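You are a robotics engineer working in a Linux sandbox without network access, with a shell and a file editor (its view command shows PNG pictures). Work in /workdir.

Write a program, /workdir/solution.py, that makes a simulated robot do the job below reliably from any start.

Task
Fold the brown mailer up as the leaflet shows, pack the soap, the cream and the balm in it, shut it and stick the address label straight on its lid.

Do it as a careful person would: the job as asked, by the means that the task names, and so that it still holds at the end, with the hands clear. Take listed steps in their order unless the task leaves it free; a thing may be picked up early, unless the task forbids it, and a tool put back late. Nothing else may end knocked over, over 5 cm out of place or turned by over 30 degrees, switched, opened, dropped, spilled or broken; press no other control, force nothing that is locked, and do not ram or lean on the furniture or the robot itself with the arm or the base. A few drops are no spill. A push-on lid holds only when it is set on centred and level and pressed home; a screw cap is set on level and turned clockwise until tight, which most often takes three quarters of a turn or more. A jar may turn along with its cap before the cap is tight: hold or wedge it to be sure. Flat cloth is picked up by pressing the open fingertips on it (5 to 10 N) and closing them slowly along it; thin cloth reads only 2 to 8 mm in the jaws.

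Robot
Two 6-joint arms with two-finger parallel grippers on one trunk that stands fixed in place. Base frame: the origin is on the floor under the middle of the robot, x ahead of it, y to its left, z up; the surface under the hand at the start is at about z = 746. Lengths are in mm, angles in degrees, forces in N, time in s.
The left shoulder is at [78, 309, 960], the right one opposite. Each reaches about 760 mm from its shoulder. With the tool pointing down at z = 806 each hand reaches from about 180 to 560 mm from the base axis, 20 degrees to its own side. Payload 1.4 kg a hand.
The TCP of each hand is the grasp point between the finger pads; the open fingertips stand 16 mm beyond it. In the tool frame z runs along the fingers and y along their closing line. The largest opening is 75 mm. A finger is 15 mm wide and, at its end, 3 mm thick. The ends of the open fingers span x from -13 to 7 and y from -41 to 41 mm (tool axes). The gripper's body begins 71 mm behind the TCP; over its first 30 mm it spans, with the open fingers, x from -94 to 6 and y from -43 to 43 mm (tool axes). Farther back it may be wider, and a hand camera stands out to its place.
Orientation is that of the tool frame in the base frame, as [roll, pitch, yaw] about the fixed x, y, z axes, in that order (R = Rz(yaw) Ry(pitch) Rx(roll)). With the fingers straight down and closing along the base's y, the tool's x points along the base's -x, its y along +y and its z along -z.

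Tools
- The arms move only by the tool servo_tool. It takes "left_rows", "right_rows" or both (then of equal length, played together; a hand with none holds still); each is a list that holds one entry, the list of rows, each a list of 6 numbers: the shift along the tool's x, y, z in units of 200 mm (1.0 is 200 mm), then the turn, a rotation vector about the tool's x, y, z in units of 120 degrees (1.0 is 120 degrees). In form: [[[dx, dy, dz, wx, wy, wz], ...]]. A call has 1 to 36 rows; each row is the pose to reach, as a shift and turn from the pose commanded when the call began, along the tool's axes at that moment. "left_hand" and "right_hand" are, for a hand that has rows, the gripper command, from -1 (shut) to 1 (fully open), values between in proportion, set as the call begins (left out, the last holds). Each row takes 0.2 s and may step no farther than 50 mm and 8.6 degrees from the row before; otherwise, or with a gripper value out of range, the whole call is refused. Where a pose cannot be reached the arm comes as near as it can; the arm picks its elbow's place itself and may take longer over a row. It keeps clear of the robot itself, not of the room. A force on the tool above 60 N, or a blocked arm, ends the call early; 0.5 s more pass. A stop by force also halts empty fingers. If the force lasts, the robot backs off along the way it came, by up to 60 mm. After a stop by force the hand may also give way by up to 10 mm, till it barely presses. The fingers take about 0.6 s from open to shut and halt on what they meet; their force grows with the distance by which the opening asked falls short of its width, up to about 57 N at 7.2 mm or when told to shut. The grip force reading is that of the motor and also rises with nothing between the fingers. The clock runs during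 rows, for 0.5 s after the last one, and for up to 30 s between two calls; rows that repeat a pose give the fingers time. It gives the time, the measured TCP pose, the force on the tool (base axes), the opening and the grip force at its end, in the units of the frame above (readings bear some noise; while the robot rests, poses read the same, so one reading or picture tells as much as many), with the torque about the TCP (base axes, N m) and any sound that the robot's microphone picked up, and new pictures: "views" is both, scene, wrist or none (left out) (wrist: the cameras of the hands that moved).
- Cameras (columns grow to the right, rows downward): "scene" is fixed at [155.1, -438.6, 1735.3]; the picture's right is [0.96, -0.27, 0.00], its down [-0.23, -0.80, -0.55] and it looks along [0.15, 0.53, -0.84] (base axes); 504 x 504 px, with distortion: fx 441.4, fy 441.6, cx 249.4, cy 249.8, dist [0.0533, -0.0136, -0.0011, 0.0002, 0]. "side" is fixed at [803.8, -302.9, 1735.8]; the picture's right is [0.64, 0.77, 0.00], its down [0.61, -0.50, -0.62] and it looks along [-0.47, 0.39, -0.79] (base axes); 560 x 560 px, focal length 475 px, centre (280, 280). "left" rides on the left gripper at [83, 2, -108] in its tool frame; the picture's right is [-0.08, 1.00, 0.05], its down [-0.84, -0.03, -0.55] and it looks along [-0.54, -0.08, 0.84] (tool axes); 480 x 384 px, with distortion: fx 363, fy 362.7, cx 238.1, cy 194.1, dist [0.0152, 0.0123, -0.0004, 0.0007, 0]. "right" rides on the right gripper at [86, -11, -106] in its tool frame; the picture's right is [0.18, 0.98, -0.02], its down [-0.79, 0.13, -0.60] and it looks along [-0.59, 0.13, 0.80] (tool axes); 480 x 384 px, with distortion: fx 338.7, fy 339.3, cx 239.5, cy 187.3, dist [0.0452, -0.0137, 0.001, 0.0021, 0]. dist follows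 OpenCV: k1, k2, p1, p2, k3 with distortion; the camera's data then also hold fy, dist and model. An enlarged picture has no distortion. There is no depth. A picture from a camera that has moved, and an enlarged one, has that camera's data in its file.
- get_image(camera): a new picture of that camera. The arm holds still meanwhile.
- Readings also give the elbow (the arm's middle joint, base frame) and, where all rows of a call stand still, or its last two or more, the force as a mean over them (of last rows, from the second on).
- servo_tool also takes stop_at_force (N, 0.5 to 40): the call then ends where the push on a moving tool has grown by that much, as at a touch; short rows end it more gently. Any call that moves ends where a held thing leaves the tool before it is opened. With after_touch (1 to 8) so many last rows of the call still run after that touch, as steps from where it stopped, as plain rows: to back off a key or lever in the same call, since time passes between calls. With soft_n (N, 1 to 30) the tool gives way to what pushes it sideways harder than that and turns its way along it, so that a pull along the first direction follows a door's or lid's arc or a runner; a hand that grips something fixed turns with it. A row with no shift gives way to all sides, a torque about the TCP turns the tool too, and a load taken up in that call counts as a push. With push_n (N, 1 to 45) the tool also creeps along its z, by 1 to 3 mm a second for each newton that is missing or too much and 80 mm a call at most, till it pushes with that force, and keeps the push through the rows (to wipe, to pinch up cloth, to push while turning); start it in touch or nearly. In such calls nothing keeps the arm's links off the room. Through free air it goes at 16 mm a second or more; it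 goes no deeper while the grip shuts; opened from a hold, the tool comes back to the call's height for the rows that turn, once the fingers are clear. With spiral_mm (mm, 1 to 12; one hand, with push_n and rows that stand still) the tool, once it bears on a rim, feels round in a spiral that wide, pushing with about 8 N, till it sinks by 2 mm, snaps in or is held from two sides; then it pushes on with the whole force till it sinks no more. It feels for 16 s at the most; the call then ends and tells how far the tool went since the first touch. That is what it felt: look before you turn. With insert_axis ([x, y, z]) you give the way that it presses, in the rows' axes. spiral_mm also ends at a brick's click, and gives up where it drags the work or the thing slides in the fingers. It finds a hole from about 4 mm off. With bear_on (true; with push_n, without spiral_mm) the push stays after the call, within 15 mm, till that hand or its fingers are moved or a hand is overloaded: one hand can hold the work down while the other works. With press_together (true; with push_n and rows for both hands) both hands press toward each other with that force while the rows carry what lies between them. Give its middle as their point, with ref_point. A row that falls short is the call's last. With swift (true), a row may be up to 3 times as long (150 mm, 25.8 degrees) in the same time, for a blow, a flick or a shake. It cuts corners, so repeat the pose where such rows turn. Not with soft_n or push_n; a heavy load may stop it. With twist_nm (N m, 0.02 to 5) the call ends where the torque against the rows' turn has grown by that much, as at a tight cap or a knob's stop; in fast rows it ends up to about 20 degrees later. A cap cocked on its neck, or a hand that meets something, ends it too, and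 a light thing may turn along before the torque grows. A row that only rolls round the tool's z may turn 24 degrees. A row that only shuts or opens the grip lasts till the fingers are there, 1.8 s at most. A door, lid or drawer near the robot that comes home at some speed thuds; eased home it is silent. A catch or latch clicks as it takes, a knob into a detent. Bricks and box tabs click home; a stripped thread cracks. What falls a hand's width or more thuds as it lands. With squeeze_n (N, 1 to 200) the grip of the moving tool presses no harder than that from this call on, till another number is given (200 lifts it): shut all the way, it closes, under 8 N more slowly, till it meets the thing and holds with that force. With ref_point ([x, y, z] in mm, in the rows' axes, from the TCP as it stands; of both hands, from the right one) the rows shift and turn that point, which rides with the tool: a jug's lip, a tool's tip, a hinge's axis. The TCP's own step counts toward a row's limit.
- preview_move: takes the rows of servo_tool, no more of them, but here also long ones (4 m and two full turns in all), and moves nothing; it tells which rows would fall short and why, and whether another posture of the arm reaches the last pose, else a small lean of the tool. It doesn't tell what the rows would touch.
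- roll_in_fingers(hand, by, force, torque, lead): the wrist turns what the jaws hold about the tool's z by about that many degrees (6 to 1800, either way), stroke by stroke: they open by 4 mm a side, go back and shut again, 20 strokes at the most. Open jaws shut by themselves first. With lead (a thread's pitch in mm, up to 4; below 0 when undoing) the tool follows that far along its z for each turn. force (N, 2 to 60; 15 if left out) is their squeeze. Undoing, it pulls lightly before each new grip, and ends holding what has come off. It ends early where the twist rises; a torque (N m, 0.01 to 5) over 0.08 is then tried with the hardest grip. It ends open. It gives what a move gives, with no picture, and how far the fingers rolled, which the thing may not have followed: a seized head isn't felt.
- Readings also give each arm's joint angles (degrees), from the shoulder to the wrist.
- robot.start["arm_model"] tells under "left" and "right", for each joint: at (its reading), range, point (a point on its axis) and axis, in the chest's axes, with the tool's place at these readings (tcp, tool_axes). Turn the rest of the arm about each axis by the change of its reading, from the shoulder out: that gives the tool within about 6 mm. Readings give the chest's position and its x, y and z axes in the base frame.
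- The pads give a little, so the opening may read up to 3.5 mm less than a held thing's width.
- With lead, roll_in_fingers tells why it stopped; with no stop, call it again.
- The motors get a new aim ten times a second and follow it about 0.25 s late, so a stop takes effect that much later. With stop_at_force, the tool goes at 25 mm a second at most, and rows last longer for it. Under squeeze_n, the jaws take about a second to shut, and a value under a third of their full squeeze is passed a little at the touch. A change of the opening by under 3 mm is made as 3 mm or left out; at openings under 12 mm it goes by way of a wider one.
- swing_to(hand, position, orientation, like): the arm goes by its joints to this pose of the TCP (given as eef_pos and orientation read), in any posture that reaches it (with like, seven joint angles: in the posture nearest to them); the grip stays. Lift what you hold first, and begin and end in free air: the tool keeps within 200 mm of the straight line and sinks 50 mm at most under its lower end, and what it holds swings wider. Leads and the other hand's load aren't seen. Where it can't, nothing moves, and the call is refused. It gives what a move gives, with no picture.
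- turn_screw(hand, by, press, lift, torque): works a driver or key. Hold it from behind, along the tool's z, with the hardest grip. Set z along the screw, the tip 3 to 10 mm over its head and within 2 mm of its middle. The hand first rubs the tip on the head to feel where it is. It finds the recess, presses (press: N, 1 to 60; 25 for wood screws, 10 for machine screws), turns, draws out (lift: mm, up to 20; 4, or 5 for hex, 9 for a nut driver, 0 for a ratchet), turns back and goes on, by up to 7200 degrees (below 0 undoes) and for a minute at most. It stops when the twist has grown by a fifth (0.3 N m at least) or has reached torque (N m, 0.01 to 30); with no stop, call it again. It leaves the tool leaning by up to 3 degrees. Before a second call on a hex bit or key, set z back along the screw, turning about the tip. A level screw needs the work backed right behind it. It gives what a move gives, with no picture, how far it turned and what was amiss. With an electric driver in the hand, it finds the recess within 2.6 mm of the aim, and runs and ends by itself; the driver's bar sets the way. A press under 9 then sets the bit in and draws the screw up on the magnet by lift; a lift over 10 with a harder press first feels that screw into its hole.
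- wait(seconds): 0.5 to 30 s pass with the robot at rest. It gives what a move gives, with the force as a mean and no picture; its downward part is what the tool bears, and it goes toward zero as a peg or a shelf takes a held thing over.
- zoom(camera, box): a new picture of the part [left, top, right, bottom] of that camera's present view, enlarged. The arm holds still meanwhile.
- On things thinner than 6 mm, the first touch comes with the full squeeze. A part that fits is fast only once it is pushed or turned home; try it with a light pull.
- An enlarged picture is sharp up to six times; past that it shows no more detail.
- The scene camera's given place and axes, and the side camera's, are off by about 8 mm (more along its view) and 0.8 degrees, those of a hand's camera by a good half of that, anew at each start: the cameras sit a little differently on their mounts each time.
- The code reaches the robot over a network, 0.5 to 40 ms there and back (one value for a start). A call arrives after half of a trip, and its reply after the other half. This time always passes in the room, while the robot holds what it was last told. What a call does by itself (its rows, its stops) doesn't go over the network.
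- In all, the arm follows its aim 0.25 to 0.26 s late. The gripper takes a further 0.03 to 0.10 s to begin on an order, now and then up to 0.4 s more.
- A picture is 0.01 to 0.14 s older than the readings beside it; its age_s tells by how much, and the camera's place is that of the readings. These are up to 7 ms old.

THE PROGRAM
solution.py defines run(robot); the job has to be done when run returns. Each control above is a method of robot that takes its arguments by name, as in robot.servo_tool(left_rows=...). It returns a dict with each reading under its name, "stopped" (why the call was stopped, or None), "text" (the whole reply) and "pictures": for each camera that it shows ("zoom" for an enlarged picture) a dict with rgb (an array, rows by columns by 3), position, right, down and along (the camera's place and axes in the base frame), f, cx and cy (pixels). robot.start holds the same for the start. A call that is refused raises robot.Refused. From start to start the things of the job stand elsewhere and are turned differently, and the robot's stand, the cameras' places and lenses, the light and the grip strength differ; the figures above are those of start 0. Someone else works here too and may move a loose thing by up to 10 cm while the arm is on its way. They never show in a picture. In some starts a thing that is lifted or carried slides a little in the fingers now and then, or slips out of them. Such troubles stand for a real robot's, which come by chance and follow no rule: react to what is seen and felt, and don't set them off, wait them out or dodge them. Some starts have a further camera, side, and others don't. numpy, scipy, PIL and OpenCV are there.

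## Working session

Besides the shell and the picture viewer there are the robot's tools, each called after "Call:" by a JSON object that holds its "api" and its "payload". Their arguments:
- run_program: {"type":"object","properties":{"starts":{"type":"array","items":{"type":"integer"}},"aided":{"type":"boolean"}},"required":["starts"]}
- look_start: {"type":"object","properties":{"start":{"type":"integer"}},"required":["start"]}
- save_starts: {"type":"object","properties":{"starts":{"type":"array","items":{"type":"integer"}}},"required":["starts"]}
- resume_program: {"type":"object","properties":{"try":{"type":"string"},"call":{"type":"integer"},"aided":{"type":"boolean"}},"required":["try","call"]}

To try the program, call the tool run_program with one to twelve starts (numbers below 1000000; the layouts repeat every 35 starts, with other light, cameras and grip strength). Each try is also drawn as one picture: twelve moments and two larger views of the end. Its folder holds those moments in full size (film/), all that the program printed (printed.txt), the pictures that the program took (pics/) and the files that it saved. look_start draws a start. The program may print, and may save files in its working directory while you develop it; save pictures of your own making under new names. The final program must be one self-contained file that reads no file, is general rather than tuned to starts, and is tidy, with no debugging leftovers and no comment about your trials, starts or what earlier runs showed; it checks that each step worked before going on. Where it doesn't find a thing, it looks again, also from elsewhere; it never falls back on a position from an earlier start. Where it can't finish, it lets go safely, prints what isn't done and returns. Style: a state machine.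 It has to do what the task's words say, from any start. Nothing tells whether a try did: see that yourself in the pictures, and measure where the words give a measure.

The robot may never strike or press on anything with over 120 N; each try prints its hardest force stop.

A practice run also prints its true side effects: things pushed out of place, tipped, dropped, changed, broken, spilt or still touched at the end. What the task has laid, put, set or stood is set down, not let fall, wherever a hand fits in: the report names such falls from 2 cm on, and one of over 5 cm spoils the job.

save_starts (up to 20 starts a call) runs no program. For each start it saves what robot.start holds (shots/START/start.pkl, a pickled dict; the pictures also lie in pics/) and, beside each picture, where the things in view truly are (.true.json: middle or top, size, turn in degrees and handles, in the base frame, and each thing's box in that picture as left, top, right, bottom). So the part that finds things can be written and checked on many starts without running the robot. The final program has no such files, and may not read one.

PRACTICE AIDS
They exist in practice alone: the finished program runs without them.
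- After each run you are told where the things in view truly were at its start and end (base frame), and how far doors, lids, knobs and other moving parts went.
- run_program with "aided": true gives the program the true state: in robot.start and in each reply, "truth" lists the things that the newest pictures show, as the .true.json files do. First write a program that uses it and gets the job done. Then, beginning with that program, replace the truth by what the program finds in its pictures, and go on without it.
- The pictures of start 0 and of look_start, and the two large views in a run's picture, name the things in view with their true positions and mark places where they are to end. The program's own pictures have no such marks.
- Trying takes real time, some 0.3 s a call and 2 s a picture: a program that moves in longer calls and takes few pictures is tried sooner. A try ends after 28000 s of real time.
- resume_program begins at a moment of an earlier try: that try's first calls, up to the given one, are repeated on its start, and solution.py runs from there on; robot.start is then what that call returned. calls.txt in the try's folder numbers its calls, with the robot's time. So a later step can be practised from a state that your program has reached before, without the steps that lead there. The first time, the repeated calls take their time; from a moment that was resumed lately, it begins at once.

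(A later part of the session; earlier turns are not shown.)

View /workdir/view/d.png

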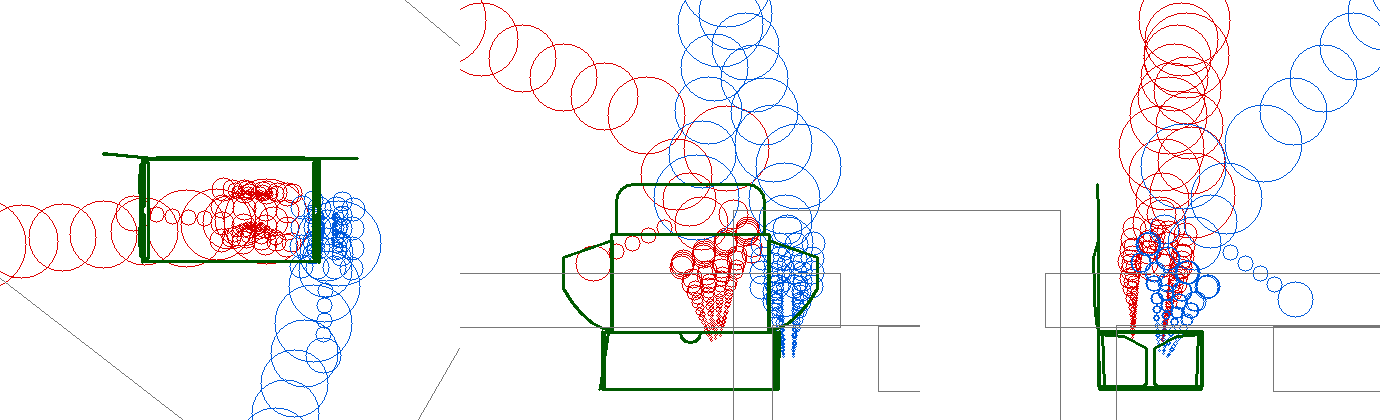

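```bash
cd /workdir && for r in 059 063; do echo == $r; grep -v "^ *[~^]*$" runs/${r}_start31/notes.txt | sed 's/TRUE //; s/  */ /g' | awk '/CHECKPOINT tuck/{f=1} NR==1&&'$([ $r = 059 ] && echo 1 || echo 0)'{f=1} f' | cut -c1-190 | head -26; done
```

```text
== 059
[258 556s] look [0. 0. 0.] Lfront ear=90 Linner=100 Llid wing=92 Louter=90 Ltop=81 Rlid wing=90 back=90 box[389, -25, 746] yaw-1 tilt0 front=90 tuck flap=44
[258 556s] choose right (30,) [0. 0.]
[260 560s] guide [-0. 0. 0.6] r at [ 30. -2.1 197.1] err [-1. -2.1 -2.4] F [1.4 0.7 1.3] w 47.20 lid=7 tuck flap=54
[261 562s] guide [ 0.3 0.9 -0.6] r at [ 26.7 -2. 191.8] err [-0.4 -2. 0.4] F [2.1 0.2 2.6] w 47.20 tuck flap=60
[262 562s] guide [0.4 0.8 0.2] r at [ 22.8 -2.1 181.1] err [-2.9 -2.1 -2.3] F [2.9 0.3 3.9] w 47.20 tuck flap=74
[264 565s] plan left ['74/66/144', '74/66/144'] [0. 0.4]
[264 565s] search left 3 [[12. 12. 12. 12. 12. 12. 12. 12. 6.7]
 [12. 12. 12. 12. 12. 5.9 12. 12. 12. ]]
[266 574s] swing 88 7 [ 0.4 0. -0. ] 0.1 r at [ 18.9 -1.4 171.2] err [-3.8 -1.4 -0.7] F [1.5 1.2 4.1] w 47.20 Rinner=93 Rtop=86 box[390, -23, 746] yaw-2 tilt0 lid=10 tuck flap=82
[267 574s] swing 97 10 [ 0.7 -0.1 0.3] -0.0 r at [ 14.5 -0.8 159.3] err [-4.4 -0.8 -2.6] F [4. 1.7 4.7] w 47.20 lid=14 tuck flap=95
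[268 575s] swing 100 16 [0.6 0.1 0.2] -0.7 r at [ 12.5 -0.5 154.5] err [ 0.9 -0.5 1.2] F [1.8 0.5 4.2] w 47.20 lid=16 tuck flap=100
[269 576s] swing 100 24 [ 0. -0.2 1.2] -1.1 r at [ 2. -0.2 145.1] err [ 1.4 -0.2 0.1] F [1.9 1.9 3.8] w 47.20 box[389, -23, 746] yaw-2 tilt0 lid=23 tuck flap=102
[270 577s] swing 101 32 [0.1 0.4 0.1] -1.2 r at [ -6.8 -0.1 139.6] err [ 3.2 -0.1 3.8] F [1.5 1.8 3.6] w 47.20 lid=28
[271 578s] swing 104 40 [ 0.7 1.3 -1.3] -1.1 r at [-15.9 -0.8 124.6] err [ 2.1 -0.8 0.6] F [0.3 1.3 5.1] w 47.20 lid=38 tuck flap=104
[272 579s] swing 107 47 [ 0.5 1.3 -1.3] -1.5 r at [-21.8 0.6 112.5] err [ 0.9 0.6 -0.3] F [0.5 0.8 2.2] w 47.20 lid=46 tuck flap=108
[273 580s] swing 110 53 [-0.3 0.5 -0.1] -1.5 r at [-25.9 1. 102. ] err [-0.2 1. -0.7] F [-0.6 -0.4 4.4] w 47.60 box[389, -22, 746] yaw-2 tilt0 lid=52
[274 581s] swing 110 59 [-0.4 0.6 -0.3] -1.1 r at [-28.5 0.1 92.9] err [ 1.1 0.1 -0.9] F [1.2 1.4 1.3] w 47.60 box[390, -22, 746] yaw-2 tilt0 lid=58 tuck flap=110
[275 582s] swing 110 66 [-0.8 0.3 -0.2] -0.7 r at [-31.6 0.6 82.4] err [ 1. 0.6 -0.8] F [-1.1 0.5 2.8] w 47.20 lid=65
[276 583s] opened r at [-41.5 2.6 84.1] err [6.5 2.6 7.6] F [0.7 1.4 1.6] w 72.50 lid=61 tuck flap=105
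[277 584s] pressed r at [-51.7 -0.5 72.8] err [ 2.4 -0.5 -2.5] F [-0.7 -0.4 1.8] w 72.20 box[386, -24, 746] yaw-2 tilt0 lid=80 tuck flap=98
[277 584s] lid=80 tuck flap=98
[278 586s] pressed r at [-55.6 -3.6 62.1] err [ 0.2 -3.6 -3.7] F [-1.9 -0.7 4.3] w 72.20 box[383, -27, 746] yaw-2 tilt0 lid=91 tuck flap=88
[278 586s] lid=91 tuck flap=88
[279 586s] pressed r at [-55.9 -4.4 60.7] err [-0. -4.4 -2.5] F [-1. 0.3 13.1] w 72.20 
[279 586s] lid=91 tuck flap=88
[283 606s] off r at [-54.4 -0.1 133.9] err [ 1.5 -0.1 0.7] F [-1.6 -1.1 -0.3] w 72.20 box[384, -26, 746] yaw-2 tilt0
== 063
[315 626s] == CHECKPOINT tuck 
[315 626s] choose right (30,) [0.1 0. ]
[317 630s] guide [0.1 0.2 0.1] r at [ 29.4 -1.2 199.4] err [-1. -1.2 -0.1] F [3.5 1.3 1.9] w 47.20 back=91 lid=7 tuck flap=50
[318 632s] guide [ 0.5 1.1 -1.3] r at [ 26.2 -1.1 192.1] err [-0.1 -1.1 0.8] F [3.2 1.8 3.2] w 47.20 tuck flap=60
[319 632s] guide [ 0.6 0.9 -0.4] r at [ 21.4 -1.9 179.8] err [-3.7 -1.9 -3.4] F [4.2 2.2 5.4] w 47.20 tuck flap=74
[321 635s] plan left ['74/66/144', '74/66/144'] [0. 0.4]
[321 635s] search left 3 [[12. 12. 12. 12. 12. 12. 12. 12. 7.5]
 [12. 12. 12. 12. 12. 6. 12. 12. 12. ]]
[323 643s] swing 88 7 [ 0.6 -0.2 -0.3] -0.5 r at [ 17.2 1.8 172.6] err [-5.4 1.8 0.7] F [-2.2 -0.1 2. ] w 47.20 box[393, -25, 746] yaw1 tilt0 lid=11 tuck flap=80
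[324 644s] swing 97 10 [ 1.1 0. -1.6] -1.5 r at [ 17.1 1.3 161.4] err [-2.2 1.3 -0.5] F [3.2 1.6 5. ] w 47.20 lid=13 tuck flap=94
[325 645s] swing 100 16 [ 0.7 -0.5 -1.2] -1.7 r at [ 12.6 1.9 151.5] err [ 2. 1.9 -1.6] F [2.3 2.7 4.5] w 47.20 lid=17 tuck flap=103
[326 646s] swing 100 24 [ 0.7 -0.1 -2.2] -3.2 r at [ 3.9 -0.3 143.3] err [ 2.8 -0.3 -1.6] F [3.5 2.1 3.4] w 47.20 lid=21 tuck flap=106
[327 647s] swing 101 32 [-0.1 -0.5 -1.3] -3.5 r at [ -6.9 -1.2 133.1] err [ 3.3 -1.2 -2.4] F [1.5 2.4 3.3] w 47.20 lid=30
[328 648s] swing 104 40 [-0.7 -0.7 -0.5] -3.5 r at [-17.1 -0.7 122.9] err [ 1.3 -0.7 -0.9] F [2.5 2.8 4. ] w 47.60 lid=38
[329 649s] swing 107 47 [-0. 0.2 -1.8] -3.4 r at [-23.3 -1.2 112.8] err [ 0.2 -1.2 0.3] F [-0.2 1.5 4.1] w 47.60 lid=46
[330 650s] swing 110 53 [ 0.2 0.5 -2. ] -3.4 r at [-27.5 -1.6 100.3] err [-1.4 -1.6 -2. ] F [-0.5 -0.3 2.2] w 47.20 lid=54 tuck flap=107
[331 651s] swing 110 60 [-0.1 0.2 -1.2] -3.3 r at [-32.6 -1. 87.4] err [-2.4 -1. -4.7] F [0.2 0.1 3.5] w 47.20 lid=62
[332 653s] swing 109 69 [-0.7 0.3 -1.1] -3.3 r at [-30.9 -0.9 80.7] err [ 3.2 -0.9 2.2] F [0.9 1.9 2.9] w 47.20 lid=65 tuck flap=113
[333 655s] opened r at [-34.4 4.7 84.6] err [14.4 4.7 13.9] F [1.7 0.6 4. ] w 71.80 box[379, -22, 746] yaw2 tilt0 lid=47 tuck flap=65
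[334 656s] pressed r at [-21.1 10.8 92.9] err [33.6 10.8 21.9] F [-0.2 -1. 7.5] w 71.80 box[379, -19, 746] yaw1 tilt0 lid=33 tuck flap=76
[334 656s] lid=33 tuck flap=76
[335 657s] pressed r at [-15.4 12.1 91.3] err [40.6 12.1 25.8] F [-2.2 -1.6 13.6] w 71.80 box[378, -18, 746] yaw1 tilt0 lid=29 tuck flap=82
[335 657s] lid=29 tuck flap=82
[336 658s] pressed r at [-12.5 10.8 89.1] err [43.6 10.8 26.3] F [-1.1 -2.1 17.6] w 71.80 box[378, -18, 749] yaw1 tilt3 lid=33
[336 658s] lid=33 tuck flap=82
[340 677s] off r at [-53.9 -1.6 130.9] err [ 2.2 -1.6 -1.9] F [-0.5 -1.1 -3.6] w 71.00 box[346, -27, 746] yaw-2 tilt0 lid=24 tuck flap=60
```

```bash
cd /workdir && python3 - <<'E'
s=open('src/k_lid.py').read()
a=s.index('        origin, extra = self.place, np.zeros(3)')
s=s[:a]+'''        origin, extra = self.place, np.zeros(3)

        def on_lid(lid, tilt):
            inward = 32 + 6.2 * math.sin(math.radians(lean)) * -math.sin(math.radians(tilt))
            return fork(corner(lid), s, opening, tilt, -s * lean, -inward, 6.2 * math.sin(math.radians(lean)) * math.cos(math.radians(tilt)))

        def swing(pose, tuck, lid, on_tuck):
            shape = self.shape({"tuck": tuck, "lid": lid})
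            on_face = (220 - on_tuck * (47 + 108 * math.cos(math.radians(tuck)))) / 80
            push = on_tuck * self.panel("tuck", shape)[:3, 2] + on_face * self.panel("lid", shape)[:3, 2] + extra
            path = through(arm.goal, [pose()], 40)
            pushes = np.linspace(arm.push, push, len(path) + 1)[1:]
            self.rig.play({hand: path, mate: [backstop]}, None,
                          {hand: pushes, mate: [-0.7 * max(p @ ahead, 0) * ahead for p in pushes]})
            self.place = shifted(origin, ((self.arms[mate].tip - apply(backstop, TIP)) @ ahead) * ahead)
            st(self, f"swing {tuck} {lid} {extra} {gap(origin, self.place)[0]:.1f}", hand)  # TRACE
            return np.clip(extra + 0.6 * arm.lag(pose()), -3.5, 3.5)

        for tuck, lid in ((88, 7), (97, 10), (100, 16), (100, 24), (101, 32), (105, 40), (110, 47), (113, 53), (113, 58), (113, 63)):
            extra = swing(lambda: at(lean, tuck, lid), tuck, lid, 4.2)
        for lid, tilt, on_tuck in ((67, 116, 3), (71, 126, 1), (76, 140, 0), (83, 158, 0)):
            extra = swing(lambda: on_lid(lid, tilt), 100, lid, on_tuck)
        for lid, tilt, force in ((91, 172, 6), (93, 172, 12)):
            self.shove(hand, [on_lid(lid, tilt)] * 2, [-force * EZ] * 2, 40)
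            st(self, "pressed", hand); note(self.rig.heard, tr("lid", "tuck flap"))  # TRACE
        self.rig.line(mate, [clear])
        self.rig.call("wait", seconds=15)
        self.lift_off(hand, 70)
        st(self, "off", hand); note(tr("lid", "tuck flap"))  # TRACE
'''
open('src/k_lid.py','w').write(s)
e=open('exp/e20.py').read()
e=e.replace("job.carry('right',placed(390,-30,40)); true_look(job)","job.carry('right',placed(390,-30,40)); job.let_go('right'); job.park('right'); true_look(job)")
e=e.replace("    job.carry('right',placed(390,-30,0));","    true_look(job); job.take_side('right'); job.carry('right',placed(390,-30,0));")
e=e.replace("    job.stick_label()","    if job.angles['lid']>85: job.stick_label()")
open('exp/e20.py','w').write(e)
E
cat src/m_label.py; tools/bm e20 049_start31/ck_207.pkl 31 4
```

```text
from k_lid import *  # DEV


# ---------------------------------------------------------------- the label

DROOP = 14.0


class Labeller(Closer):

    def at_feeder(self, way, lean, tilt, opening, out, up):
        """Tool pose with the lower fingertip so far beyond and above the label's free end."""
        return fork(self.label.place @ placed(-self.label.half[0], 0, 90), way, opening, tilt, lean, out, up)

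    def at_lid(self, way, lean, tilt, out, up, opening=0.0, place=None):
        """Tool pose with the lower fingertip so far before and above the place of the label's far end."""
        place = self.place if place is None else place
        return fork(place @ placed(self.label.half[0], 0, 90, HEIGHT + 2), way, opening, tilt, lean, out, up)

    def plan_label(self):
        """A grip that is within reach at the feeder and over the lid, and the turn of the box that it takes."""
        grips = [(w, b) for w in (1, -1) for b in range(-50, 51, 10)]
        tilts, turns = np.arange(40, 71, 5), (0, 15, 30, 45)

        def best_tilt(*stages):
            strain = np.max([self.strain("right", [at(*g, t) for g in grips for t in tilts], self.angles, 28, PANELS, False)
                             for at in stages], 0).reshape(len(grips), -1)
            cost = strain ** 2 + 5 * (strain > 0.9) + np.abs(tilts - 60) / 40
            return cost.min(1), tilts[cost.argmin(1)]

        take, take_tilts = best_tilt(*(lambda *g, k=k: self.at_feeder(*g, 28, *k) for k in ((10, -11), (-45, 90))))
        lays = [best_tilt(*(lambda *g, k=k: self.at_lid(*g, *k, 0, self.place @ placed(0, 0, turn))
                            for k in ((75, 90), (97, 18), (124, 20)))) for turn in turns]
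        cost = np.array([take + lay + 0.8 * (turn > 0) + turn / 100 for (lay, _), turn in zip(lays, turns)])
        i, j = np.unravel_index(cost.argmin(), cost.shape)
        note("label plan", grips[j], take_tilts[j], lays[i][1][j], turns[i], cost.min())  # TRACE
        if cost.min() > 8:
            raise Failure("the label is out of the right hand's reach")
        return grips[j], take_tilts[j], lays[i][1][j], turns[i]

    def take_label(self, grip, tilt):
        """Lift the free end on the lower finger, pinch it and peel the label off. Returns its length beyond the fingers."""
        hand, opening = "right", 28
        self.go(hand, self.at_feeder(*grip, tilt, opening, 10, -11), opening,
                [self.at_feeder(*grip, tilt, opening, *k) for k in ((-8, -11), (-9, 3))], 40)
        self.rig.grip(hand, 0, 4)
        st(self, "label pinched", hand)  # TRACE
        tip = vec(-9, 3) + polar(opening / 2, 180 - tilt)
        self.rig.line(hand, [self.at_feeder(*grip, tilt, 0, *(tip + k)) for k in ((-29, 71), (-35, 110))], 40)
        return 2 * self.label.half[0] + tip[0] + 0.2 * tip[1]

    def lay_label(self, grip, tilt, length):
        """Set the far end on the lid's back edge and lower the rest along the lid."""
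        slope = 90 - tilt + DROOP * math.cos(math.radians(100 - tilt))
        touch = polar(length, slope) + (1, 0)
        above = self.at_lid(*grip, tilt, *(touch + (0, 40)))
        sheet = [(self.label.half[0] - k * touch[0], v, HEIGHT + 42 + k * touch[1]) for k in (0, 0.5, 1) for v in (-32, 0, 32)]
        self.arms["right"].load = [(*p, 14) for p in apply(inv(above) @ self.place, sheet)]
        self.go("right", above)
        self.arms["right"].load = []
        st(self, "over lid", "right"); note(lab())  # TRACE
        self.rig.line("right", [self.at_lid(*grip, tilt, *k) for k in (touch + (0, 8), touch - (0, 6))], 25)
        st(self, "touched", "right"); note(lab())  # TRACE
        self.rig.line("right", [self.at_lid(*grip, tilt, *k) for k in ((length - 9, 34), (length - 3, 18))], 30)
        st(self, "laid", "right"); note(lab())  # TRACE

    def on_top(self, u, v):
        return self.behind("lid", (LID_AT + DEPTH - u, v), {})

    def dab(self, places):
        """Press the label on with both left fingertips, at each of these places along it."""
        opening = 46
        stops = [self.on_top(u, 0) for u in places]
        turns = np.array([leaning(h, t, s) for h in range(0, 181, 30) for t in range(0, 36, 7) for s in (0, 160, 180, 200)])
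        poses = self.plan("left", stops, opening=opening, turns=turns)
        self.go("left", shifted(poses[0], 25 * EZ), opening)
        for pose in poses:
            self.shove("left", [shifted(self.arms["left"].goal, 5 * EZ), shifted(pose, 7 * EZ)] + [pose] * 3,
                       [-k * EZ for k in (0, 0, 0, 5, 9)], 50)

    def stick_label(self):
        grip, take_tilt, lay_tilt, turn = self.plan_label()
        if turn:
            self.slide({h: (0, 75 * s, HEIGHT) for h, s in SIGN.items()}, [self.place @ placed(0, 0, turn)])
            self.park("left")
            true_look(self)  # TRACE
        length = self.take_label(grip, take_tilt)
        self.lay_label(grip, lay_tilt, length)
        shots(self, apply(self.place, (0, 0, 60)))  # TRACE
        pin, = self.plan("left", [self.on_top(44, 14)], lambda t: 2 * t[:, 2, 2] + t[:, 0, 0] / 2)
        self.go("left", shifted(pin, 20 * EZ), 0, [pin], 40)
        self.rig.press("left", -7 * EZ)
        self.rig.play({"right": [self.at_lid(*grip, lay_tilt, length - 3, 17, w) for w in (8, 20, 20)]}, {"right": 20})
        self.rig.line("right", [self.at_lid(*grip, lay_tilt, length + out, up, 20) for out, up in ((10, 14), (28, 14))], 25)
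        st(self, "released", "right"); note(lab()); shots(self, apply(self.place, (0, 0, 60)))  # TRACE
        self.park("right")
        self.lift_off("left")
        self.dab(np.linspace(48, -48, 8))
        self.lift_off("left")
        self.park("left")
[384 246s] 
[389 251s] plan left ['180/21/180', '180/21/180', '180/21/180', '180/21/180', '180/21/180', '180/21/180', '180/21/180', '180/21/180'] [0.3 0.3 0.3 0.3 0.3 0.3 0.3 0.2]
[405 272s]   TRUE 
[405 272s] wall 7 cpu 8
```

Call:
{"api": "resume_program", "payload": {"try": "049_start31", "call": 207, "aided": true}}

```text
start 31: the program ran to its end; ended at 767 s after 199 calls; force stops 0; side effects: none; picture: runs/064_start31/film.png
truly, at the start (base frame, mm): brown mailer middle [376.0, -38.0, 746.0], turned -91.0 degrees; soap middle [579.0, 367.0, 759.0], turned -118.0 degrees; brown mailer inside top [380.0, -38.0, 747.0], turned -91.0 degrees; cream middle [484.0, 358.0, 760.0], turned 49.0 degrees; balm middle [420.0, 368.0, 759.0], turned -140.0 degrees; address label middle [374.0, -398.0, 819.0], turned -81.0 degrees; label feeder middle [399.0, -394.0, 782.0], turned -81.0 degrees; teal t-shirt middle [297.0, -599.0, 781.0], its own corners (two of the hem, then the upper outer ends) [[291.0, -678.0, 746.0], [285.0, -605.0, 746.0], [393.0, -556.0, 745.0], [210.0, -647.0, 745.0]], the middle of its top edge [315.0, -516.0, 749.0], 19% lying open; brown mailer right inner wall middle [374.0, -237.0, 746.0], turned to 0.0 degrees (shut 90.0, open 0.0); brown mailer right wall top middle [374.0, -203.0, 746.0], turned to 0.0 degrees (shut 90.0, open 0.0); washcloth middle [508.0, -575.0, 766.0], its own corners [[493.0, -622.0, 747.0], [571.0, -539.0, 747.0], [474.0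, -552.0, 784.0], [410.0, -638.0, 747.0]], 28% lying open; brown mailer right front ear middle [288.0, -157.0, 746.0], turned to -0.0 degrees (shut 90.0, open 0.0); brown mailer right outer wall middle [375.0, -168.0, 746.0], turned to -0.0 degrees (shut 90.0, open 0.0); order board middle [484.0, 379.0, 747.0], turned -88.0 degrees; brown mailer right back ear middle [462.0, -159.0, 746.0], turned to 0.0 degrees (shut 90.0, open 0.0); left drawer of the table middle [431.0, 290.0, 649.0], slid to 0.0 (shut 0.0, open 310.0)
truly, at the end (base frame, mm): brown mailer middle [405.0, -35.0, 746.0], turned -63.0 degrees; soap middle [401.0, -36.0, 776.0], turned 120.0 degrees; brown mailer inside top [409.0, -33.0, 747.0], turned -63.0 degrees; cream middle [421.0, -29.0, 757.0], turned -63.0 degrees; balm middle [384.0, -46.0, 757.0], turned 120.0 degrees; address label middle [403.0, -33.0, 809.0], turned -62.0 degrees; label feeder middle [399.0, -394.0, 782.0], turned -81.0 degrees; teal t-shirt middle [297.0, -599.0, 781.0], its own corners (two of the hem, then the upper outer ends) [[291.0, -678.0, 746.0], [285.0, -605.0, 746.0], [393.0, -556.0, 745.0], [210.0, -647.0, 745.0]], the middle of its top edge [315.0, -516.0, 749.0], 19% lying open; order board middle [484.0, 379.0, 747.0], turned -88.0 degrees; washcloth middle [508.0, -575.0, 766.0], its own corners [[493.0, -622.0, 747.0], [571.0, -539.0, 747.0], [474.0, -552.0, 784.0], [410.0, -638.0, 747.0]], 28% lying open; right drawer of the table middle [392.0, -309.0, 649.0], slid to 0.0 (shut 0.0, open 310.0); brown mailer right front ear middle [420.0, -134.0, 776.0], turned to 89.5 degrees (shut 90.0, open 0.0); brown mailer right wall top middle [448.0, -120.0, 809.0], turned to 86.1 degrees (shut 90.0,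 open 0.0); brown mailer right outer wall middle [450.0, -123.0, 778.0], turned to 89.6 degrees (shut 90.0, open 0.0); brown mailer right inner wall middle [446.0, -116.0, 778.0], turned to 93.2 degrees (shut 90.0, open 0.0); brown mailer right lid wing middle [445.0, -111.0, 783.0], turned to 91.7 degrees (shut 90.0, open 0.0)
truly, parts that move: brown mailer right inner wall turns from 90 (shut) to 0 (open) degrees: 0 at the start, 0 to 94 on the way, 93.2 at the end; brown mailer right wall top turns from 90 (shut) to 0 (open) degrees: 0 at the start, 0 to 86.8 on the way, 86.1 at the end; brown mailer right front ear turns from 90 (shut) to 0 (open) degrees: -0 at the start, -0 to 89.9 on the way, 89.5 at the end; brown mailer right outer wall turns from 90 (shut) to 0 (open) degrees: -0 at the start, -0 to 90.3 on the way, 89.6 at the end; brown mailer right back ear turns from 90 (shut) to 0 (open) degrees: 0 at the start, 0 to 89.9 on the way, 89.5 at the end; left drawer of the table slides from 0 (shut) to 310 (open) mm: 0 at the start, 0 to 0 on the way, 0 at the end; brown mailer right lid wing turns from 90 (shut) to 0 (open) degrees: 0.2 at the start, -0.3 to 157.6 on the way, 91.7 at the end; right drawer of the table slides from 0 (shut) to 310 (open) mm: 0 at the start, 0 to 0 on the way, 0 at the end
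```

```bash
cd /workdir && tools/nn 170 | grep -v "wing \|look \[[^]]*\] *$\|above\|gripped"
```

```text
[211 0s] look [0. 0. 0.] Rfront ear=90 Rinner=93 Router=90 Rtop=87 box[388, -27, 746] yaw-2 tilt0
[213 448s] took r at [-11. -94.7 43.2] err [1. 0.2 1.2] w 8.60 Linner=98 Rback ear=90 back=89 front=90
[222 457s] look [-0. 1.2 0.2] Llid wing=-5 box[392, -35, 746] yaw39 tilt0
[224 464s] [482.0, 360.0, 760.0] 49.0 0 [750.0, 769.0]
[226 471s] [392.0, -37.0, 845.0] -51.0 8 [832.0, 857.0]
[227 475s] down l at [13.4 1.6 10.1] err [-0.6 1.6 -0.9] w 31.20 
[227 475s] [403.0, -29.0, 759.0] -51.0 8 [747.0, 771.0]
[229 478s] out l at [ 1.9 -0.7 100.5] err [ 0.5 -0.7 -0.5] w 38.20 
[229 478s] [404.0, -29.0, 757.0] -51.0 0 [747.0, 767.0]
[232 488s] [418.0, 369.0, 759.0] -140.0 0 [750.0, 769.0]
[234 496s] [379.0, -49.0, 844.0] 129.0 1 [834.0, 854.0]
[235 498s] down l at [-19.1 3.5 9.4] err [-1.1 3.5 -1.6] w 22.60 
[235 498s] [377.0, -49.0, 757.0] 129.0 1 [747.0, 766.0]
[237 501s] out l at [-19.9 0.7 100.1] err [-0.3 0.7 -0.9] w 29.60 box[390, -37, 746] yaw40 tilt0
[237 501s] [375.0, -50.0, 757.0] 129.0 0 [747.0, 766.0]
[240 512s] [576.0, 369.0, 759.0] -118.0 0 [750.0, 768.0]
[242 520s] [380.0, -43.0, 847.0] 129.0 6 [835.0, 858.0]
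[243 523s] down l at [-3.9 1.9 29.2] err [ 0.1 1.9 -0.8] w 45.20 
[243 523s] [388.0, -37.0, 777.0] 129.0 5 [766.0, 788.0]
[245 526s] out l at [ -8.9 0.6 100. ] err [ 2.6 0.6 -1. ] w 52.30 
[245 526s] [388.0, -36.0, 776.0] 129.0 1 [766.0, 785.0]
[255 535s] took r at [-13.2 -92.4 40. ] err [-1.2 2.6 -2. ] w 9.00 box[389, -36, 746] yaw40 tilt0
[261 538s] look [1. 1.1 1. ] box[390, -32, 746] yaw1 tilt0
[261 538s] [385.0, -32.0, 776.0] 94.0 1 [766.0, 785.0] [407.0, -35.0, 757.0] -90.0 0 [747.0, 767.0] [366.0, -34.0, 757.0] 94.0 0 [747.0, 766.0]
[261 538s] == CHECKPOINT packed 
[274 565s] guide [ 0.8 -0.9 -0.5] l at [ 40.4 86.8 124.1] err [-0.2 0.1 1.7] w 38.20 Llid wing=95 box[390, -33, 746] yaw0 tilt0
[275 566s] guide [ 0.6 -1.6 -1. ] l at [ 45.2 73.5 123.3] err [4.6 1.8 1. ] w 38.20 Llid wing=110 box[393, -36, 747] yaw-1 tilt1
[276 567s] guide [-0.2 -1.5 -0.6] l at [ 49.3 57.5 122.5] err [8.7 0.8 0.1] w 38.20 Llid wing=125 box[396, -40, 746] yaw-2 tilt0
[285 583s] took l at [-11.7 96.9 39.9] err [ 0.3 1.9 -2.1] w 8.60 
[292 586s] look [0. 0. 0.] Lfront ear=90
[303 607s] look [0. 0. 0.] Lback ear=90
[303 607s] q[ 9 25 111 23 28 -68] margin 26 plate 201 table 91 mate 114 lid 1 boxes [35, 62, 167, 178]
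[305 614s] guide [-0.1 -1. 0.7] r at [ 37.7 -84.1 123.7] err [-2.3 2.6 1.4] w 38.20 Rlid wing=100
[306 614s] guide [ 0.3 -0.4 0.3] r at [ 40.3 -72. 124.1] err [ 0.3 -0.3 1.8] w 38.20 Rlid wing=118
[307 615s] guide [-0.1 -0.4 -0.1] r at [ 45.2 -56.1 126. ] err [5.3 0.6 3.7] w 38.20 Rlid wing=136 box[395, -40, 746] yaw-1 tilt0 lid=-2
[314 623s] == CHECKPOINT wings 
[317 631s] tuck turned r at [ 47.2 -35.5 179.6] err [-1.9 -0.5 0.4] w 2.00 box[396, -39, 746] yaw0 tilt0 lid=-5 tuck flap=80
[321 638s] tuck free r at [ 3.1 -80.3 219.7] err [-1.4 0.7 0.8] w 26.10 lid=1 tuck flap=44
[325 638s] == CHECKPOINT tuck 
[327 643s] guide [0. 0.2 0.2] r at [ 30.2 -1.2 198.3] err [-0.5 -1.2 -1.2] w 47.20 back=91 lid=7 tuck flap=51
[328 644s] guide [ 0.2 0.7 -0.5] r at [ 26.4 -1.3 192.2] err [-0.3 -1.3 0.8] w 47.20 tuck flap=60
[329 644s] guide [0.2 0.5 0.6] r at [ 22.3 -1.2 181.2] err [-3.2 -1.2 -2.1] w 47.20 tuck flap=72
 [12. 12. 12. 12. 12. 5.9 12. 12. 12. ]]
[347 669s] pressed r at [-43.3 -0.3 60.2] err [ 0.3 -0.3 -3.8] w 46.80 lid=92 tuck flap=88
[347 669s] lid=92 tuck flap=88
[348 670s] pressed r at [-44.3 -1. 57.8] err [-0.8 -1. -2.7] w 46.80 
[348 670s] lid=92 tuck flap=88
[352 689s] off r at [-43.1 -0.1 130.3] err [ 0.4 -0.1 -0.2] w 46.40 
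[352 689s] lid=92 tuck flap=88
[357 693s] == CHECKPOINT shut 
[357 693s] slide left 90/20/180 0.00
[359 698s] slide right -90/20/180 0.00
[362 704s] slide [-1. -0. 0.] l at [-2.4 74.9 62.9] err [ 9.4 0.9 -0.8] w 0.00 
[362 704s] slide [ 1. -0.1 0. ] r at [ 0.8 -75.6 62. ] err [-10.9 -1.5 -1.7] w 0.00 
[363 706s] slide [-2. 0.1 0. ] l at [-13.2 70.5 62.7] err [10. -0.9 -1. ] w 0.00 
[363 706s] slide [2.7 0.5 0. ] r at [ 1.7 -75.3 62.3] err [-21.5 -4. -1.3] w 0.00 
[364 707s] slide [-2.2 0.5 0. ] l at [-32.3 64.8 62.7] err [ 1.8 -2. -1. ] w 0.00 box[401, -38, 746] yaw17 tilt0
[364 707s] slide [2.7 0.7 0. ] r at [ 30.7 -66.7 62.3] err [-3.3 0.1 -1.4] w 0.00 
[365 708s] slide [-2.2 1.3 0. ] l at [-45.3 59.2 62.1] err [-1.2 -1.5 -1.5] w 0.00 box[404, -35, 746] yaw25 tilt0
[365 708s] slide [2.7 0.9 0. ] r at [ 42.4 -59.7 61.9] err [-1.7 0.9 -1.8] w 0.00 
[366 709s] slide [-2.7 0.6 0. ] l at [-47.2 57.7 62. ] err [ 5.8 4.6 -1.7] w 0.00 box[406, -34, 746] yaw27 tilt0
[366 709s] slide [2.7 1.5 0. ] r at [ 47.7 -56.2 62.4] err [-5.3 -3.2 -1.2] w 0.00 
[367 710s] slide [-2.7 1. 0. ] l at [-51.7 54.7 62.1] err [ 1.3 1.6 -1.5] w 0.00 
[367 710s] slide [2.7 2.2 0. ] r at [ 47.6 -55.8 62.3] err [-5.5 -2.8 -1.3] w 0.00 
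[375 720s] label pinched r at [-229. -300.8 89.1] err [ 1. -2.8 1.2] w 0.40 
[377 726s] over lid r at [-16.2 -0.1 170.8] err [-3. -0.1 -3.2] w 0.40 
[377 726s] [415.0, -26.0, 887.0] -62.0 45 [848.0, 925.0]
[378 729s] touched r at [-15.1 0.1 127.5] err [-1.9 0.1 -0.4] w 0.40 
[378 729s] [417.0, -24.0, 845.0] -62.0 43 [808.0, 883.0]
[379 731s] laid r at [-37.5 -0.2 82.4] err [ 0.2 -0.2 -0.6] w 0.40 
[379 731s] [407.0, -30.0, 824.0] -62.0 7 [810.0, 838.0]
[385 740s] released r at [-62.9 0.6 87.5] err [0.1 0.6 0.4] w 20.30 
[385 740s] [403.0, -32.0, 810.0] -62.0 2 [809.0, 811.0]
[406 766s] look [-1. -1. 0.] box[405, -35, 746] yaw27 tilt0
[406 766s] [403.0, -33.0, 809.0] -62.0 2 [807.0, 811.0] [405.0, -35.0, 746.0] -63.0 0 [744.0, 747.0] 
[406 766s] wall 564 cpu 8
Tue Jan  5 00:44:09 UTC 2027
```

```bash
cd /workdir
cat tools/layouts.py; cd tools; python3 layouts.py
```

```text
from dev import *
def things(n):
    T={}
    for f in glob.glob(f'/workdir/shots/{n}/pics/*.true.json'):
        for t in json.load(open(f))['things']: T[t['name']]=t
    return T
if __name__=='__main__':
  ims=[]
  for n in range(35):
    T=things(n); k=.2
    im=np.full((int(720*k),int(1400*k),3),255,np.uint8)
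    def px(p): p=np.array(p); return np.round(np.c_[(700-p[:,1])*k,(820-p[:,0])*k]*16).astype(np.int32)
    m=T['brown mailer']; M=placed(*m['centre'][:2],m['yaw']+90)
    for nme,p in PANELS.items(): cv2.fillPoly(im,[px(apply(M,np.c_[p.outline,0*p.outline[:,0]]))],(200,150,90) if nme!='bottom' else (150,100,50),cv2.LINE_AA,4)
    for nme,c in (('order board',(180,180,120)),('soap',(0,160,0)),('cream',(0,0,255)),('balm',(255,120,0)),('label feeder',(60,60,60)),('address label',(200,200,255))):
        if nme in T:
            t=T[nme]; P=placed(*t['centre'][:2],t['yaw']); a,b=np.array(t['size'][:2])/2
            cv2.fillPoly(im,[px(apply(P,[(a,b,0),(-a,b,0),(-a,-b,0),(a,-b,0)]))],c,cv2.LINE_AA,4)
    for nme,t in T.items():
        if 'drawer' in nme:
            h=np.array(t['handles'][0])-np.array(t['axis'])*t['now']; d=np.cross(t['axis'],EZ)
            cv2.polylines(im,[px([h-900*d,h+900*d])],False,(255,0,0),1,cv2.LINE_AA,4)
        if 'corners' in t: cv2.polylines(im,[px(t['corners'])],True,(200,0,200),1,cv2.LINE_AA,4)
    cv2.polylines(im,[px([(172,422),(172,-422)])],False,(0,0,0),1,cv2.LINE_AA,4)
    cv2.drawMarker(im,tuple(int(v) for v in px([(350,0)])[0]//16),(0,0,0),cv2.MARKER_CROSS,6)
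    cv2.putText(im,'%d: %d %d %d'%(n,*m['centre'][:2],m['yaw']+90),(3,12),0,.4,(0,0,0),1); im[-1]=0; im[:,-1]=0
    ims.append(im)
  sheet(ims,5,'/workdir/view/a.png')
```

View /workdir/view/a.png

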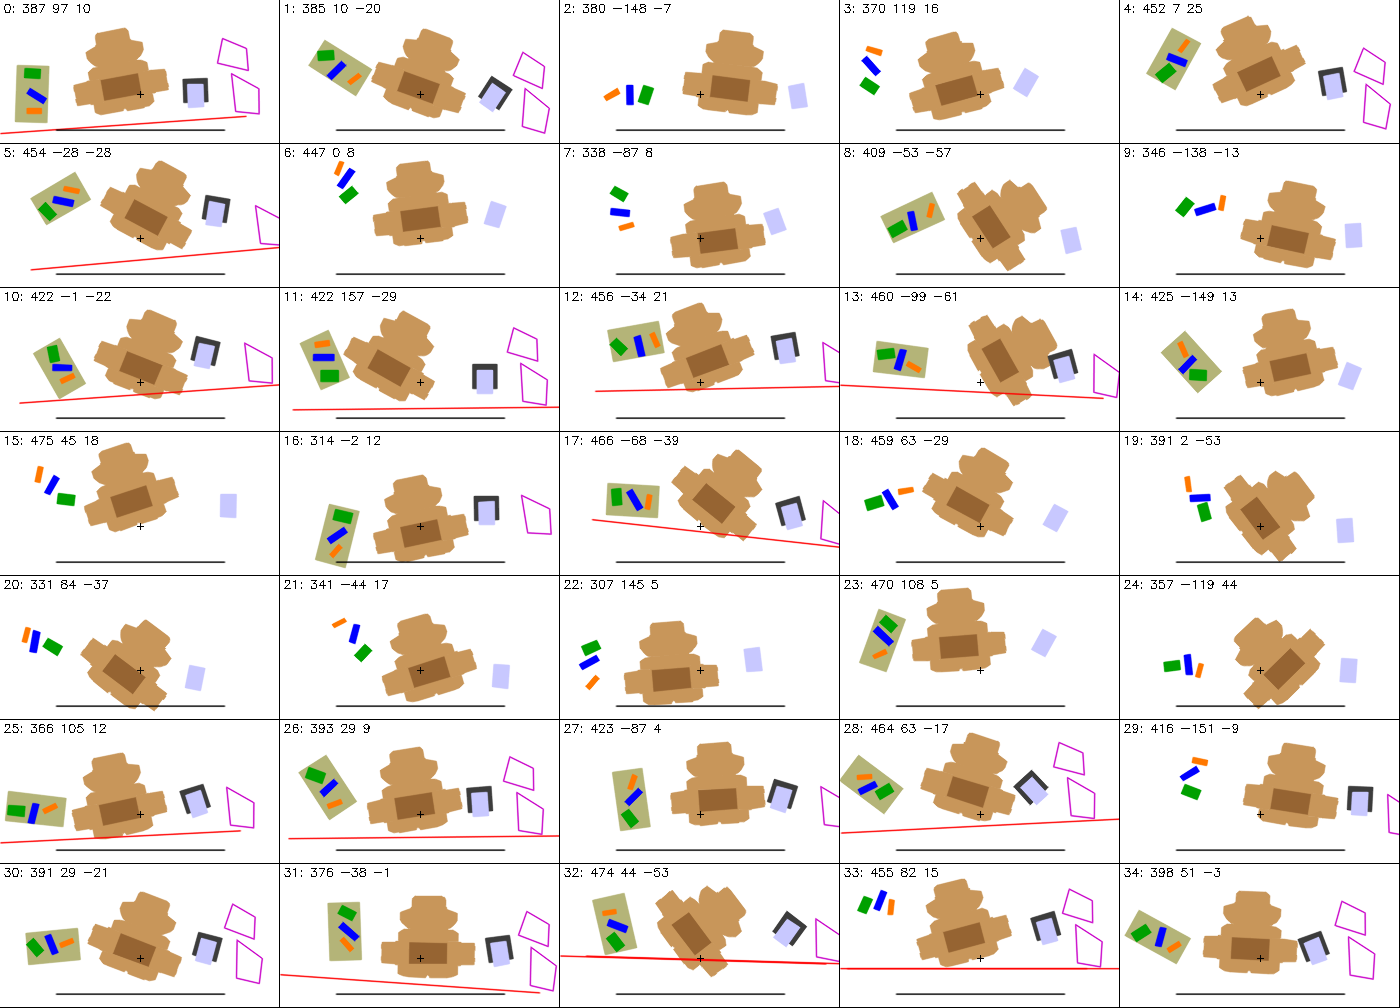

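```bash
cd /workdir && cat tools/dev.py; cat > tools/t13.py <<'E'
from layouts import *
import sys
ims=[]
for n in map(int,sys.argv[1:]):
    T=things(n); s=pickle.load(open(f'/workdir/shots/{n}/start.pkl','rb')); z=T['brown mailer']['centre'][2]-2
    c='side' if 'side' in s['pictures'] else 'scene'
    v=View(s['pictures'][c]); X,Y=np.meshgrid(np.arange(900,50,-3.),np.arange(700,-700,-3.),indexing='ij')
    im=sample(v.rgb,v.project(np.dstack([X,Y,0*X+z]),v.pose)); im=(255*np.clip(im/np.percentile(im,99.5),0,1)**.75).astype(np.uint8)
    for x in (200,300,400): cv2.line(im,(0,(900-x)//3),(30,(900-x)//3),(255,0,0)); cv2.line(im,(228,(900-x)//3),(238,(900-x)//3),(255,0,0))
    cv2.putText(im,'%d %s'%(n,c),(3,14),0,.5,(0,255,255),1); ims.append(im)
sheet(ims,3,'/workdir/view/a.png')
E
cd tools; python3 t13.py 5 10 12 13 17 32 15 23 20
```

```text
import sys; sys.path[:0]=['/workdir/src','/workdir/tools']
import pickle,glob,json,time
from sheet import sheet
from PIL import Image
from b_card import *
np.set_printoptions(precision=2,suppress=True,linewidth=200)
def readpose(r,h): return frame(Rotation.from_euler('xyz',r[h+'_orientation'],degrees=True).as_matrix(),r[h+'_eef_pos'])
def truth_frame(r):
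    m=[t for t in r['truth'] if t['name']=='brown mailer'][0]
    return placed(m['centre'][0],m['centre'][1],m['yaw']+90,m['centre'][2]-1.5)
def overlay(view,pose,angles,s=2,spread=1.5,only=None):
    im=cv2.resize(view.rgb,None,fx=s,fy=s,interpolation=cv2.INTER_CUBIC)
    index,lift,across,found,w=match_edges(view,pose,angles,spread,only)
    P,_,F=cut_edges(angles); px=view.project(P[index]+lift[:,None]*F[index],pose)
    for p,f,ww,a in zip(px,found,w,across):
        ok=ww>.1 and abs((p-f)@a)<1.2
        cv2.circle(im,tuple(int(round(v*16)) for v in (p+.5)*s-.5),20,(0,255,0) if ok else (255,0,0),-1,cv2.LINE_AA,4)
    return im
```

View /workdir/view/a.png

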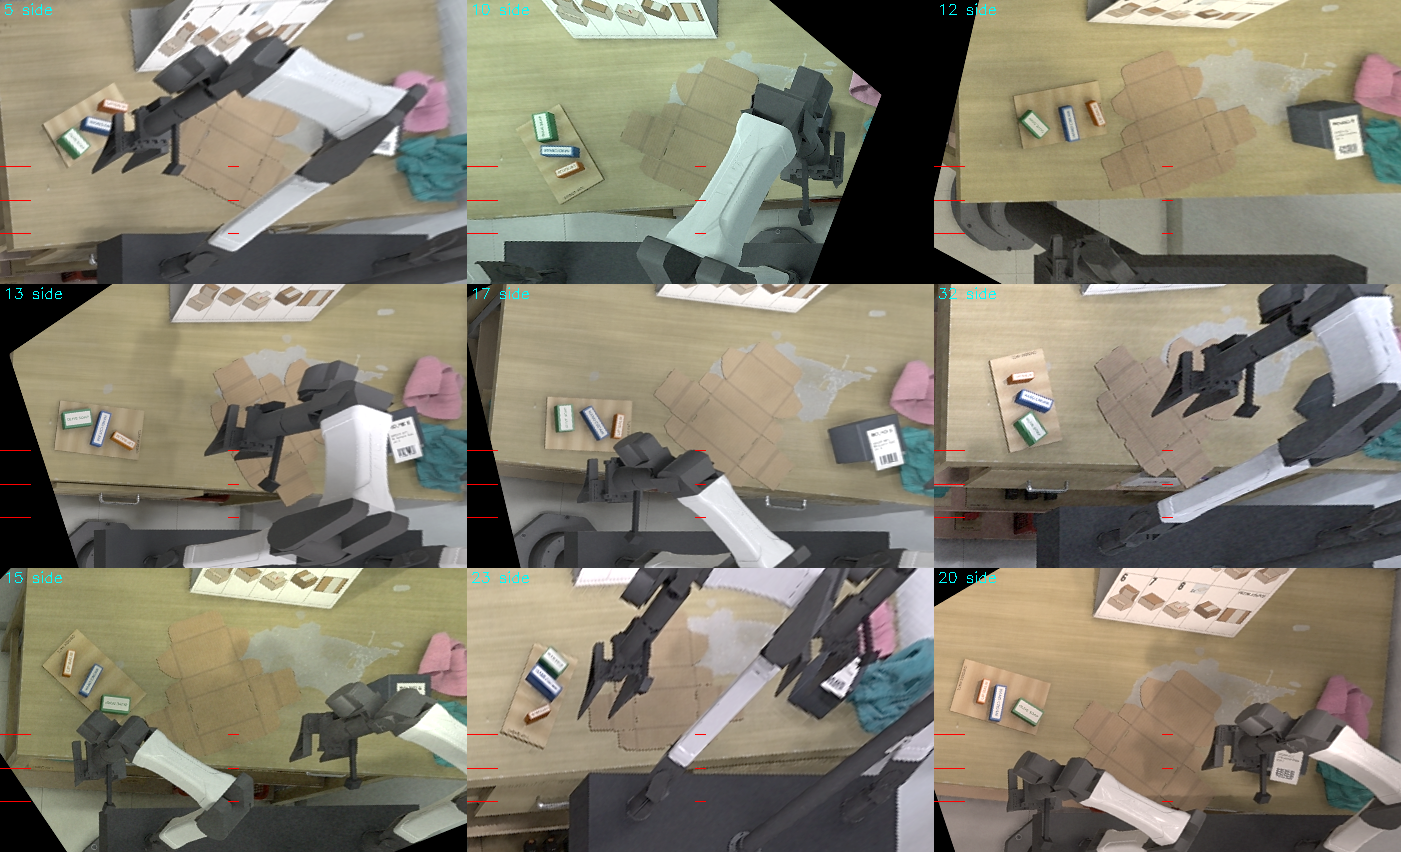

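```bash
cd /workdir && cat exp/calib.py; cat tools/build.py; cat > exp/e21.py <<'E'
def main(robot):
    job=revive(Labeller,robot); rig=job.rig
    job.park(*HANDS)
    if not job.find_blank(): note('NO BLANK'); return
    x,y=job.place[:2,3]
    job.obstacles={'r':Block(placed(400,y-530,0),vec(400,300,80)),'l':Block(placed(400,y+530,0),vec(400,300,30)),'b':Block(placed(x+400,y,0),vec(110,400,230))}
    for h in HANDS:
        job.calibrate(h); s=SIGN[h]
        for p,way,d in (((420,s*420,0),(-.2,0,1),430),((330,s*420,0),(0,0,1),400),((520,s*400,0),(-.4,0,1),400),((x+300,y,0),(-1,s*.3,1.2),450)):
            try: job.go(h,job.lookout(h,vec(*p),vec(*way),d)); rig.picture(h)
            except Failure as e: note(e)
        job.park(h)
    for c in rig.fixed:
        rig.picture(c)
        for s in (1,-1): rig.close_up(c,vec(430,s*410,30)+200*np.r_[np.eye(3)[:2],-np.eye(3)[:2]])
    checkpoint(job,'surveyed')
E
python3 tools/build.py exp/e21.py && timeout 200 python3 tools/mock.py 31 | tail -4 | cut -c1-300
```

```text
import pickle
def readpose(r,h): return frame(Rotation.from_euler('xyz',r[h+'_orientation'],degrees=True).as_matrix(),r[h+'_eef_pos'])
def run(robot):
    log=[('start',robot.start)]
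    ch={h:Chain(robot.start,h) for h in HANDS}
    cmd={h:readpose(robot.start,h) for h in HANDS}
    qs={h:ch[h].at.copy() for h in HANDS}
    def go(tg,views=None,grip=None):
        q1={h:ch[h].solve(T,qs[h])[0] for h,T in tg.items()}
        n=int(max(np.abs(q1[h]-qs[h]).sum() for h in tg)/7)+2
        paths={h:[ch[h].links(qs[h]+(q1[h]-qs[h])*(i+1)/n)[0] for i in range(n)] for h in tg}
        for h in tg: paths[h]+=[paths[h][-1]]*2; qs[h]=q1[h]
        for k in range(0,n+2,36):
            kw={}
            for h in tg:
                rows=[]
                for T in paths[h][k:k+36]:
                    D=inv(cmd[h])@T; rows.append(list(np.r_[D[:3,3]/200,logrot(D[:3,:3])/120]))
                kw[h+'_rows']=[rows]; cmd[h]=T
                if grip is not None: kw[h+'_hand']=grip
            if views and k+36>=n+2: kw['views']=views
            r=robot.servo_tool(**kw)
        log.append((dict(cmd),r))
    m=[t for t in robot.start['truth'] if t['name']=='brown mailer'][0]
    c=np.array(m['centre']); rng=np.random.default_rng(1)
    home=dict(cmd)
    for h in HANDS:
        s=1 if h=='left' else -1
        k=0
        while k<30:
            R=rot(EX,-s*rng.uniform(-25,55))@rot(EY,rng.uniform(-45,20))@rot(EZ,-s*rng.uniform(-70,130))@DOWN
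            p=c+vec(rng.uniform(-60,110),s*rng.uniform(-40,170),rng.uniform(70,170))
            T=frame(R,p); q,e=ch[h].solve(T,qs[h])
            if e>.1 or (q-ch[h].low).min()<4 or (ch[h].high-q).min()<4: continue
            C=apply(T,[84,0,-107]); a=R@vec(-.56,0,.83)
            if a[2]>-.6: continue
            X=C+a*(c[2]-C[2])/a[2]
            if np.linalg.norm(X-c-vec(30,0,0))>130: continue
            go({h:T},'wrist'); k+=1
        go({h:home[h]})
    if abs(c[0]-387)<1 and abs(c[1]-97)<1:
        cam=robot.start['pictures']['scene']
        P=vec(380,130,900); d=unit(P-cam['position']); z=unit(np.cross(d,vec(-1,0,0))); 
        if z[2]>0: z=-z
        for y in (d,np.cross(z,-d)):
            if y is d and np.cross(y,z)[0]>0: y=-y
            T=frame(np.c_[np.cross(y,z),y,z],P)
            for g in (1,-1):
                go({'left':T},'wrist',g)
                for off,half in ((vec(-30,0,-30),42),(vec(-30,0,-90),84)):
                    D=apply(T,off)-cam['position']; u=cam['f']*(D@cam['right'])/(D@cam['along'])+cam['cx']; v=cam['f']*(D@cam['down'])/(D@cam['along'])+cam['cy']
                    log.append((dict(cmd),robot.zoom(camera='scene',box=[int(u-half),int(v-half),int(u+half),int(v+half)])))
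    pickle.dump(log,open('log.pkl','wb'))
"""build.py exp/NAME.py [checkpoint.pkl] -> solution.py (development build)"""
import sys,glob,base64,zlib
parts=[open(f).read() for f in sorted(glob.glob('/workdir/src/[a-z]_*.py'))]
s='\n'.join(l for p in parts for l in p.split('\n') if not l.endswith('# DEV'))
ck=base64.b64encode(zlib.compress(open(sys.argv[2],'rb').read())).decode() if len(sys.argv)>2 else ''
s+='\nCHECKPOINT = %r\n'%ck+open(sys.argv[1]).read()
compile(s,'solution.py','exec')
open('/workdir/solution.py','w').write(s)
[31 31s] sight left 14 0.21 [77.6 63.2  0.8  0.6 -0.2 -5.6]
[31 31s] Traceback (most recent call last): | main(robot) | job.calibrate(h); s=SIGN[h] | raise Failure(f"the {hand} hand's camera does not make out the blank") | sol.Failure: the left hand's camera does not make out the blank
[31 31s] wall 3 cpu 4
```

```bash
cd /workdir && sed -i "s/^g\['MOCK'\]=True/g['MOCK']=True; g['Bench'].calibrate=lambda s,h:None/" tools/mock.py && timeout 200 python3 tools/mock.py 31 | tail -4 | cut -c1-300
```

```text
[5 2s] blank side 292 0.74 [373. -32.]
[29 25s] == CHECKPOINT surveyed TRUE 
[29 25s] wall 2 cpu 2
```

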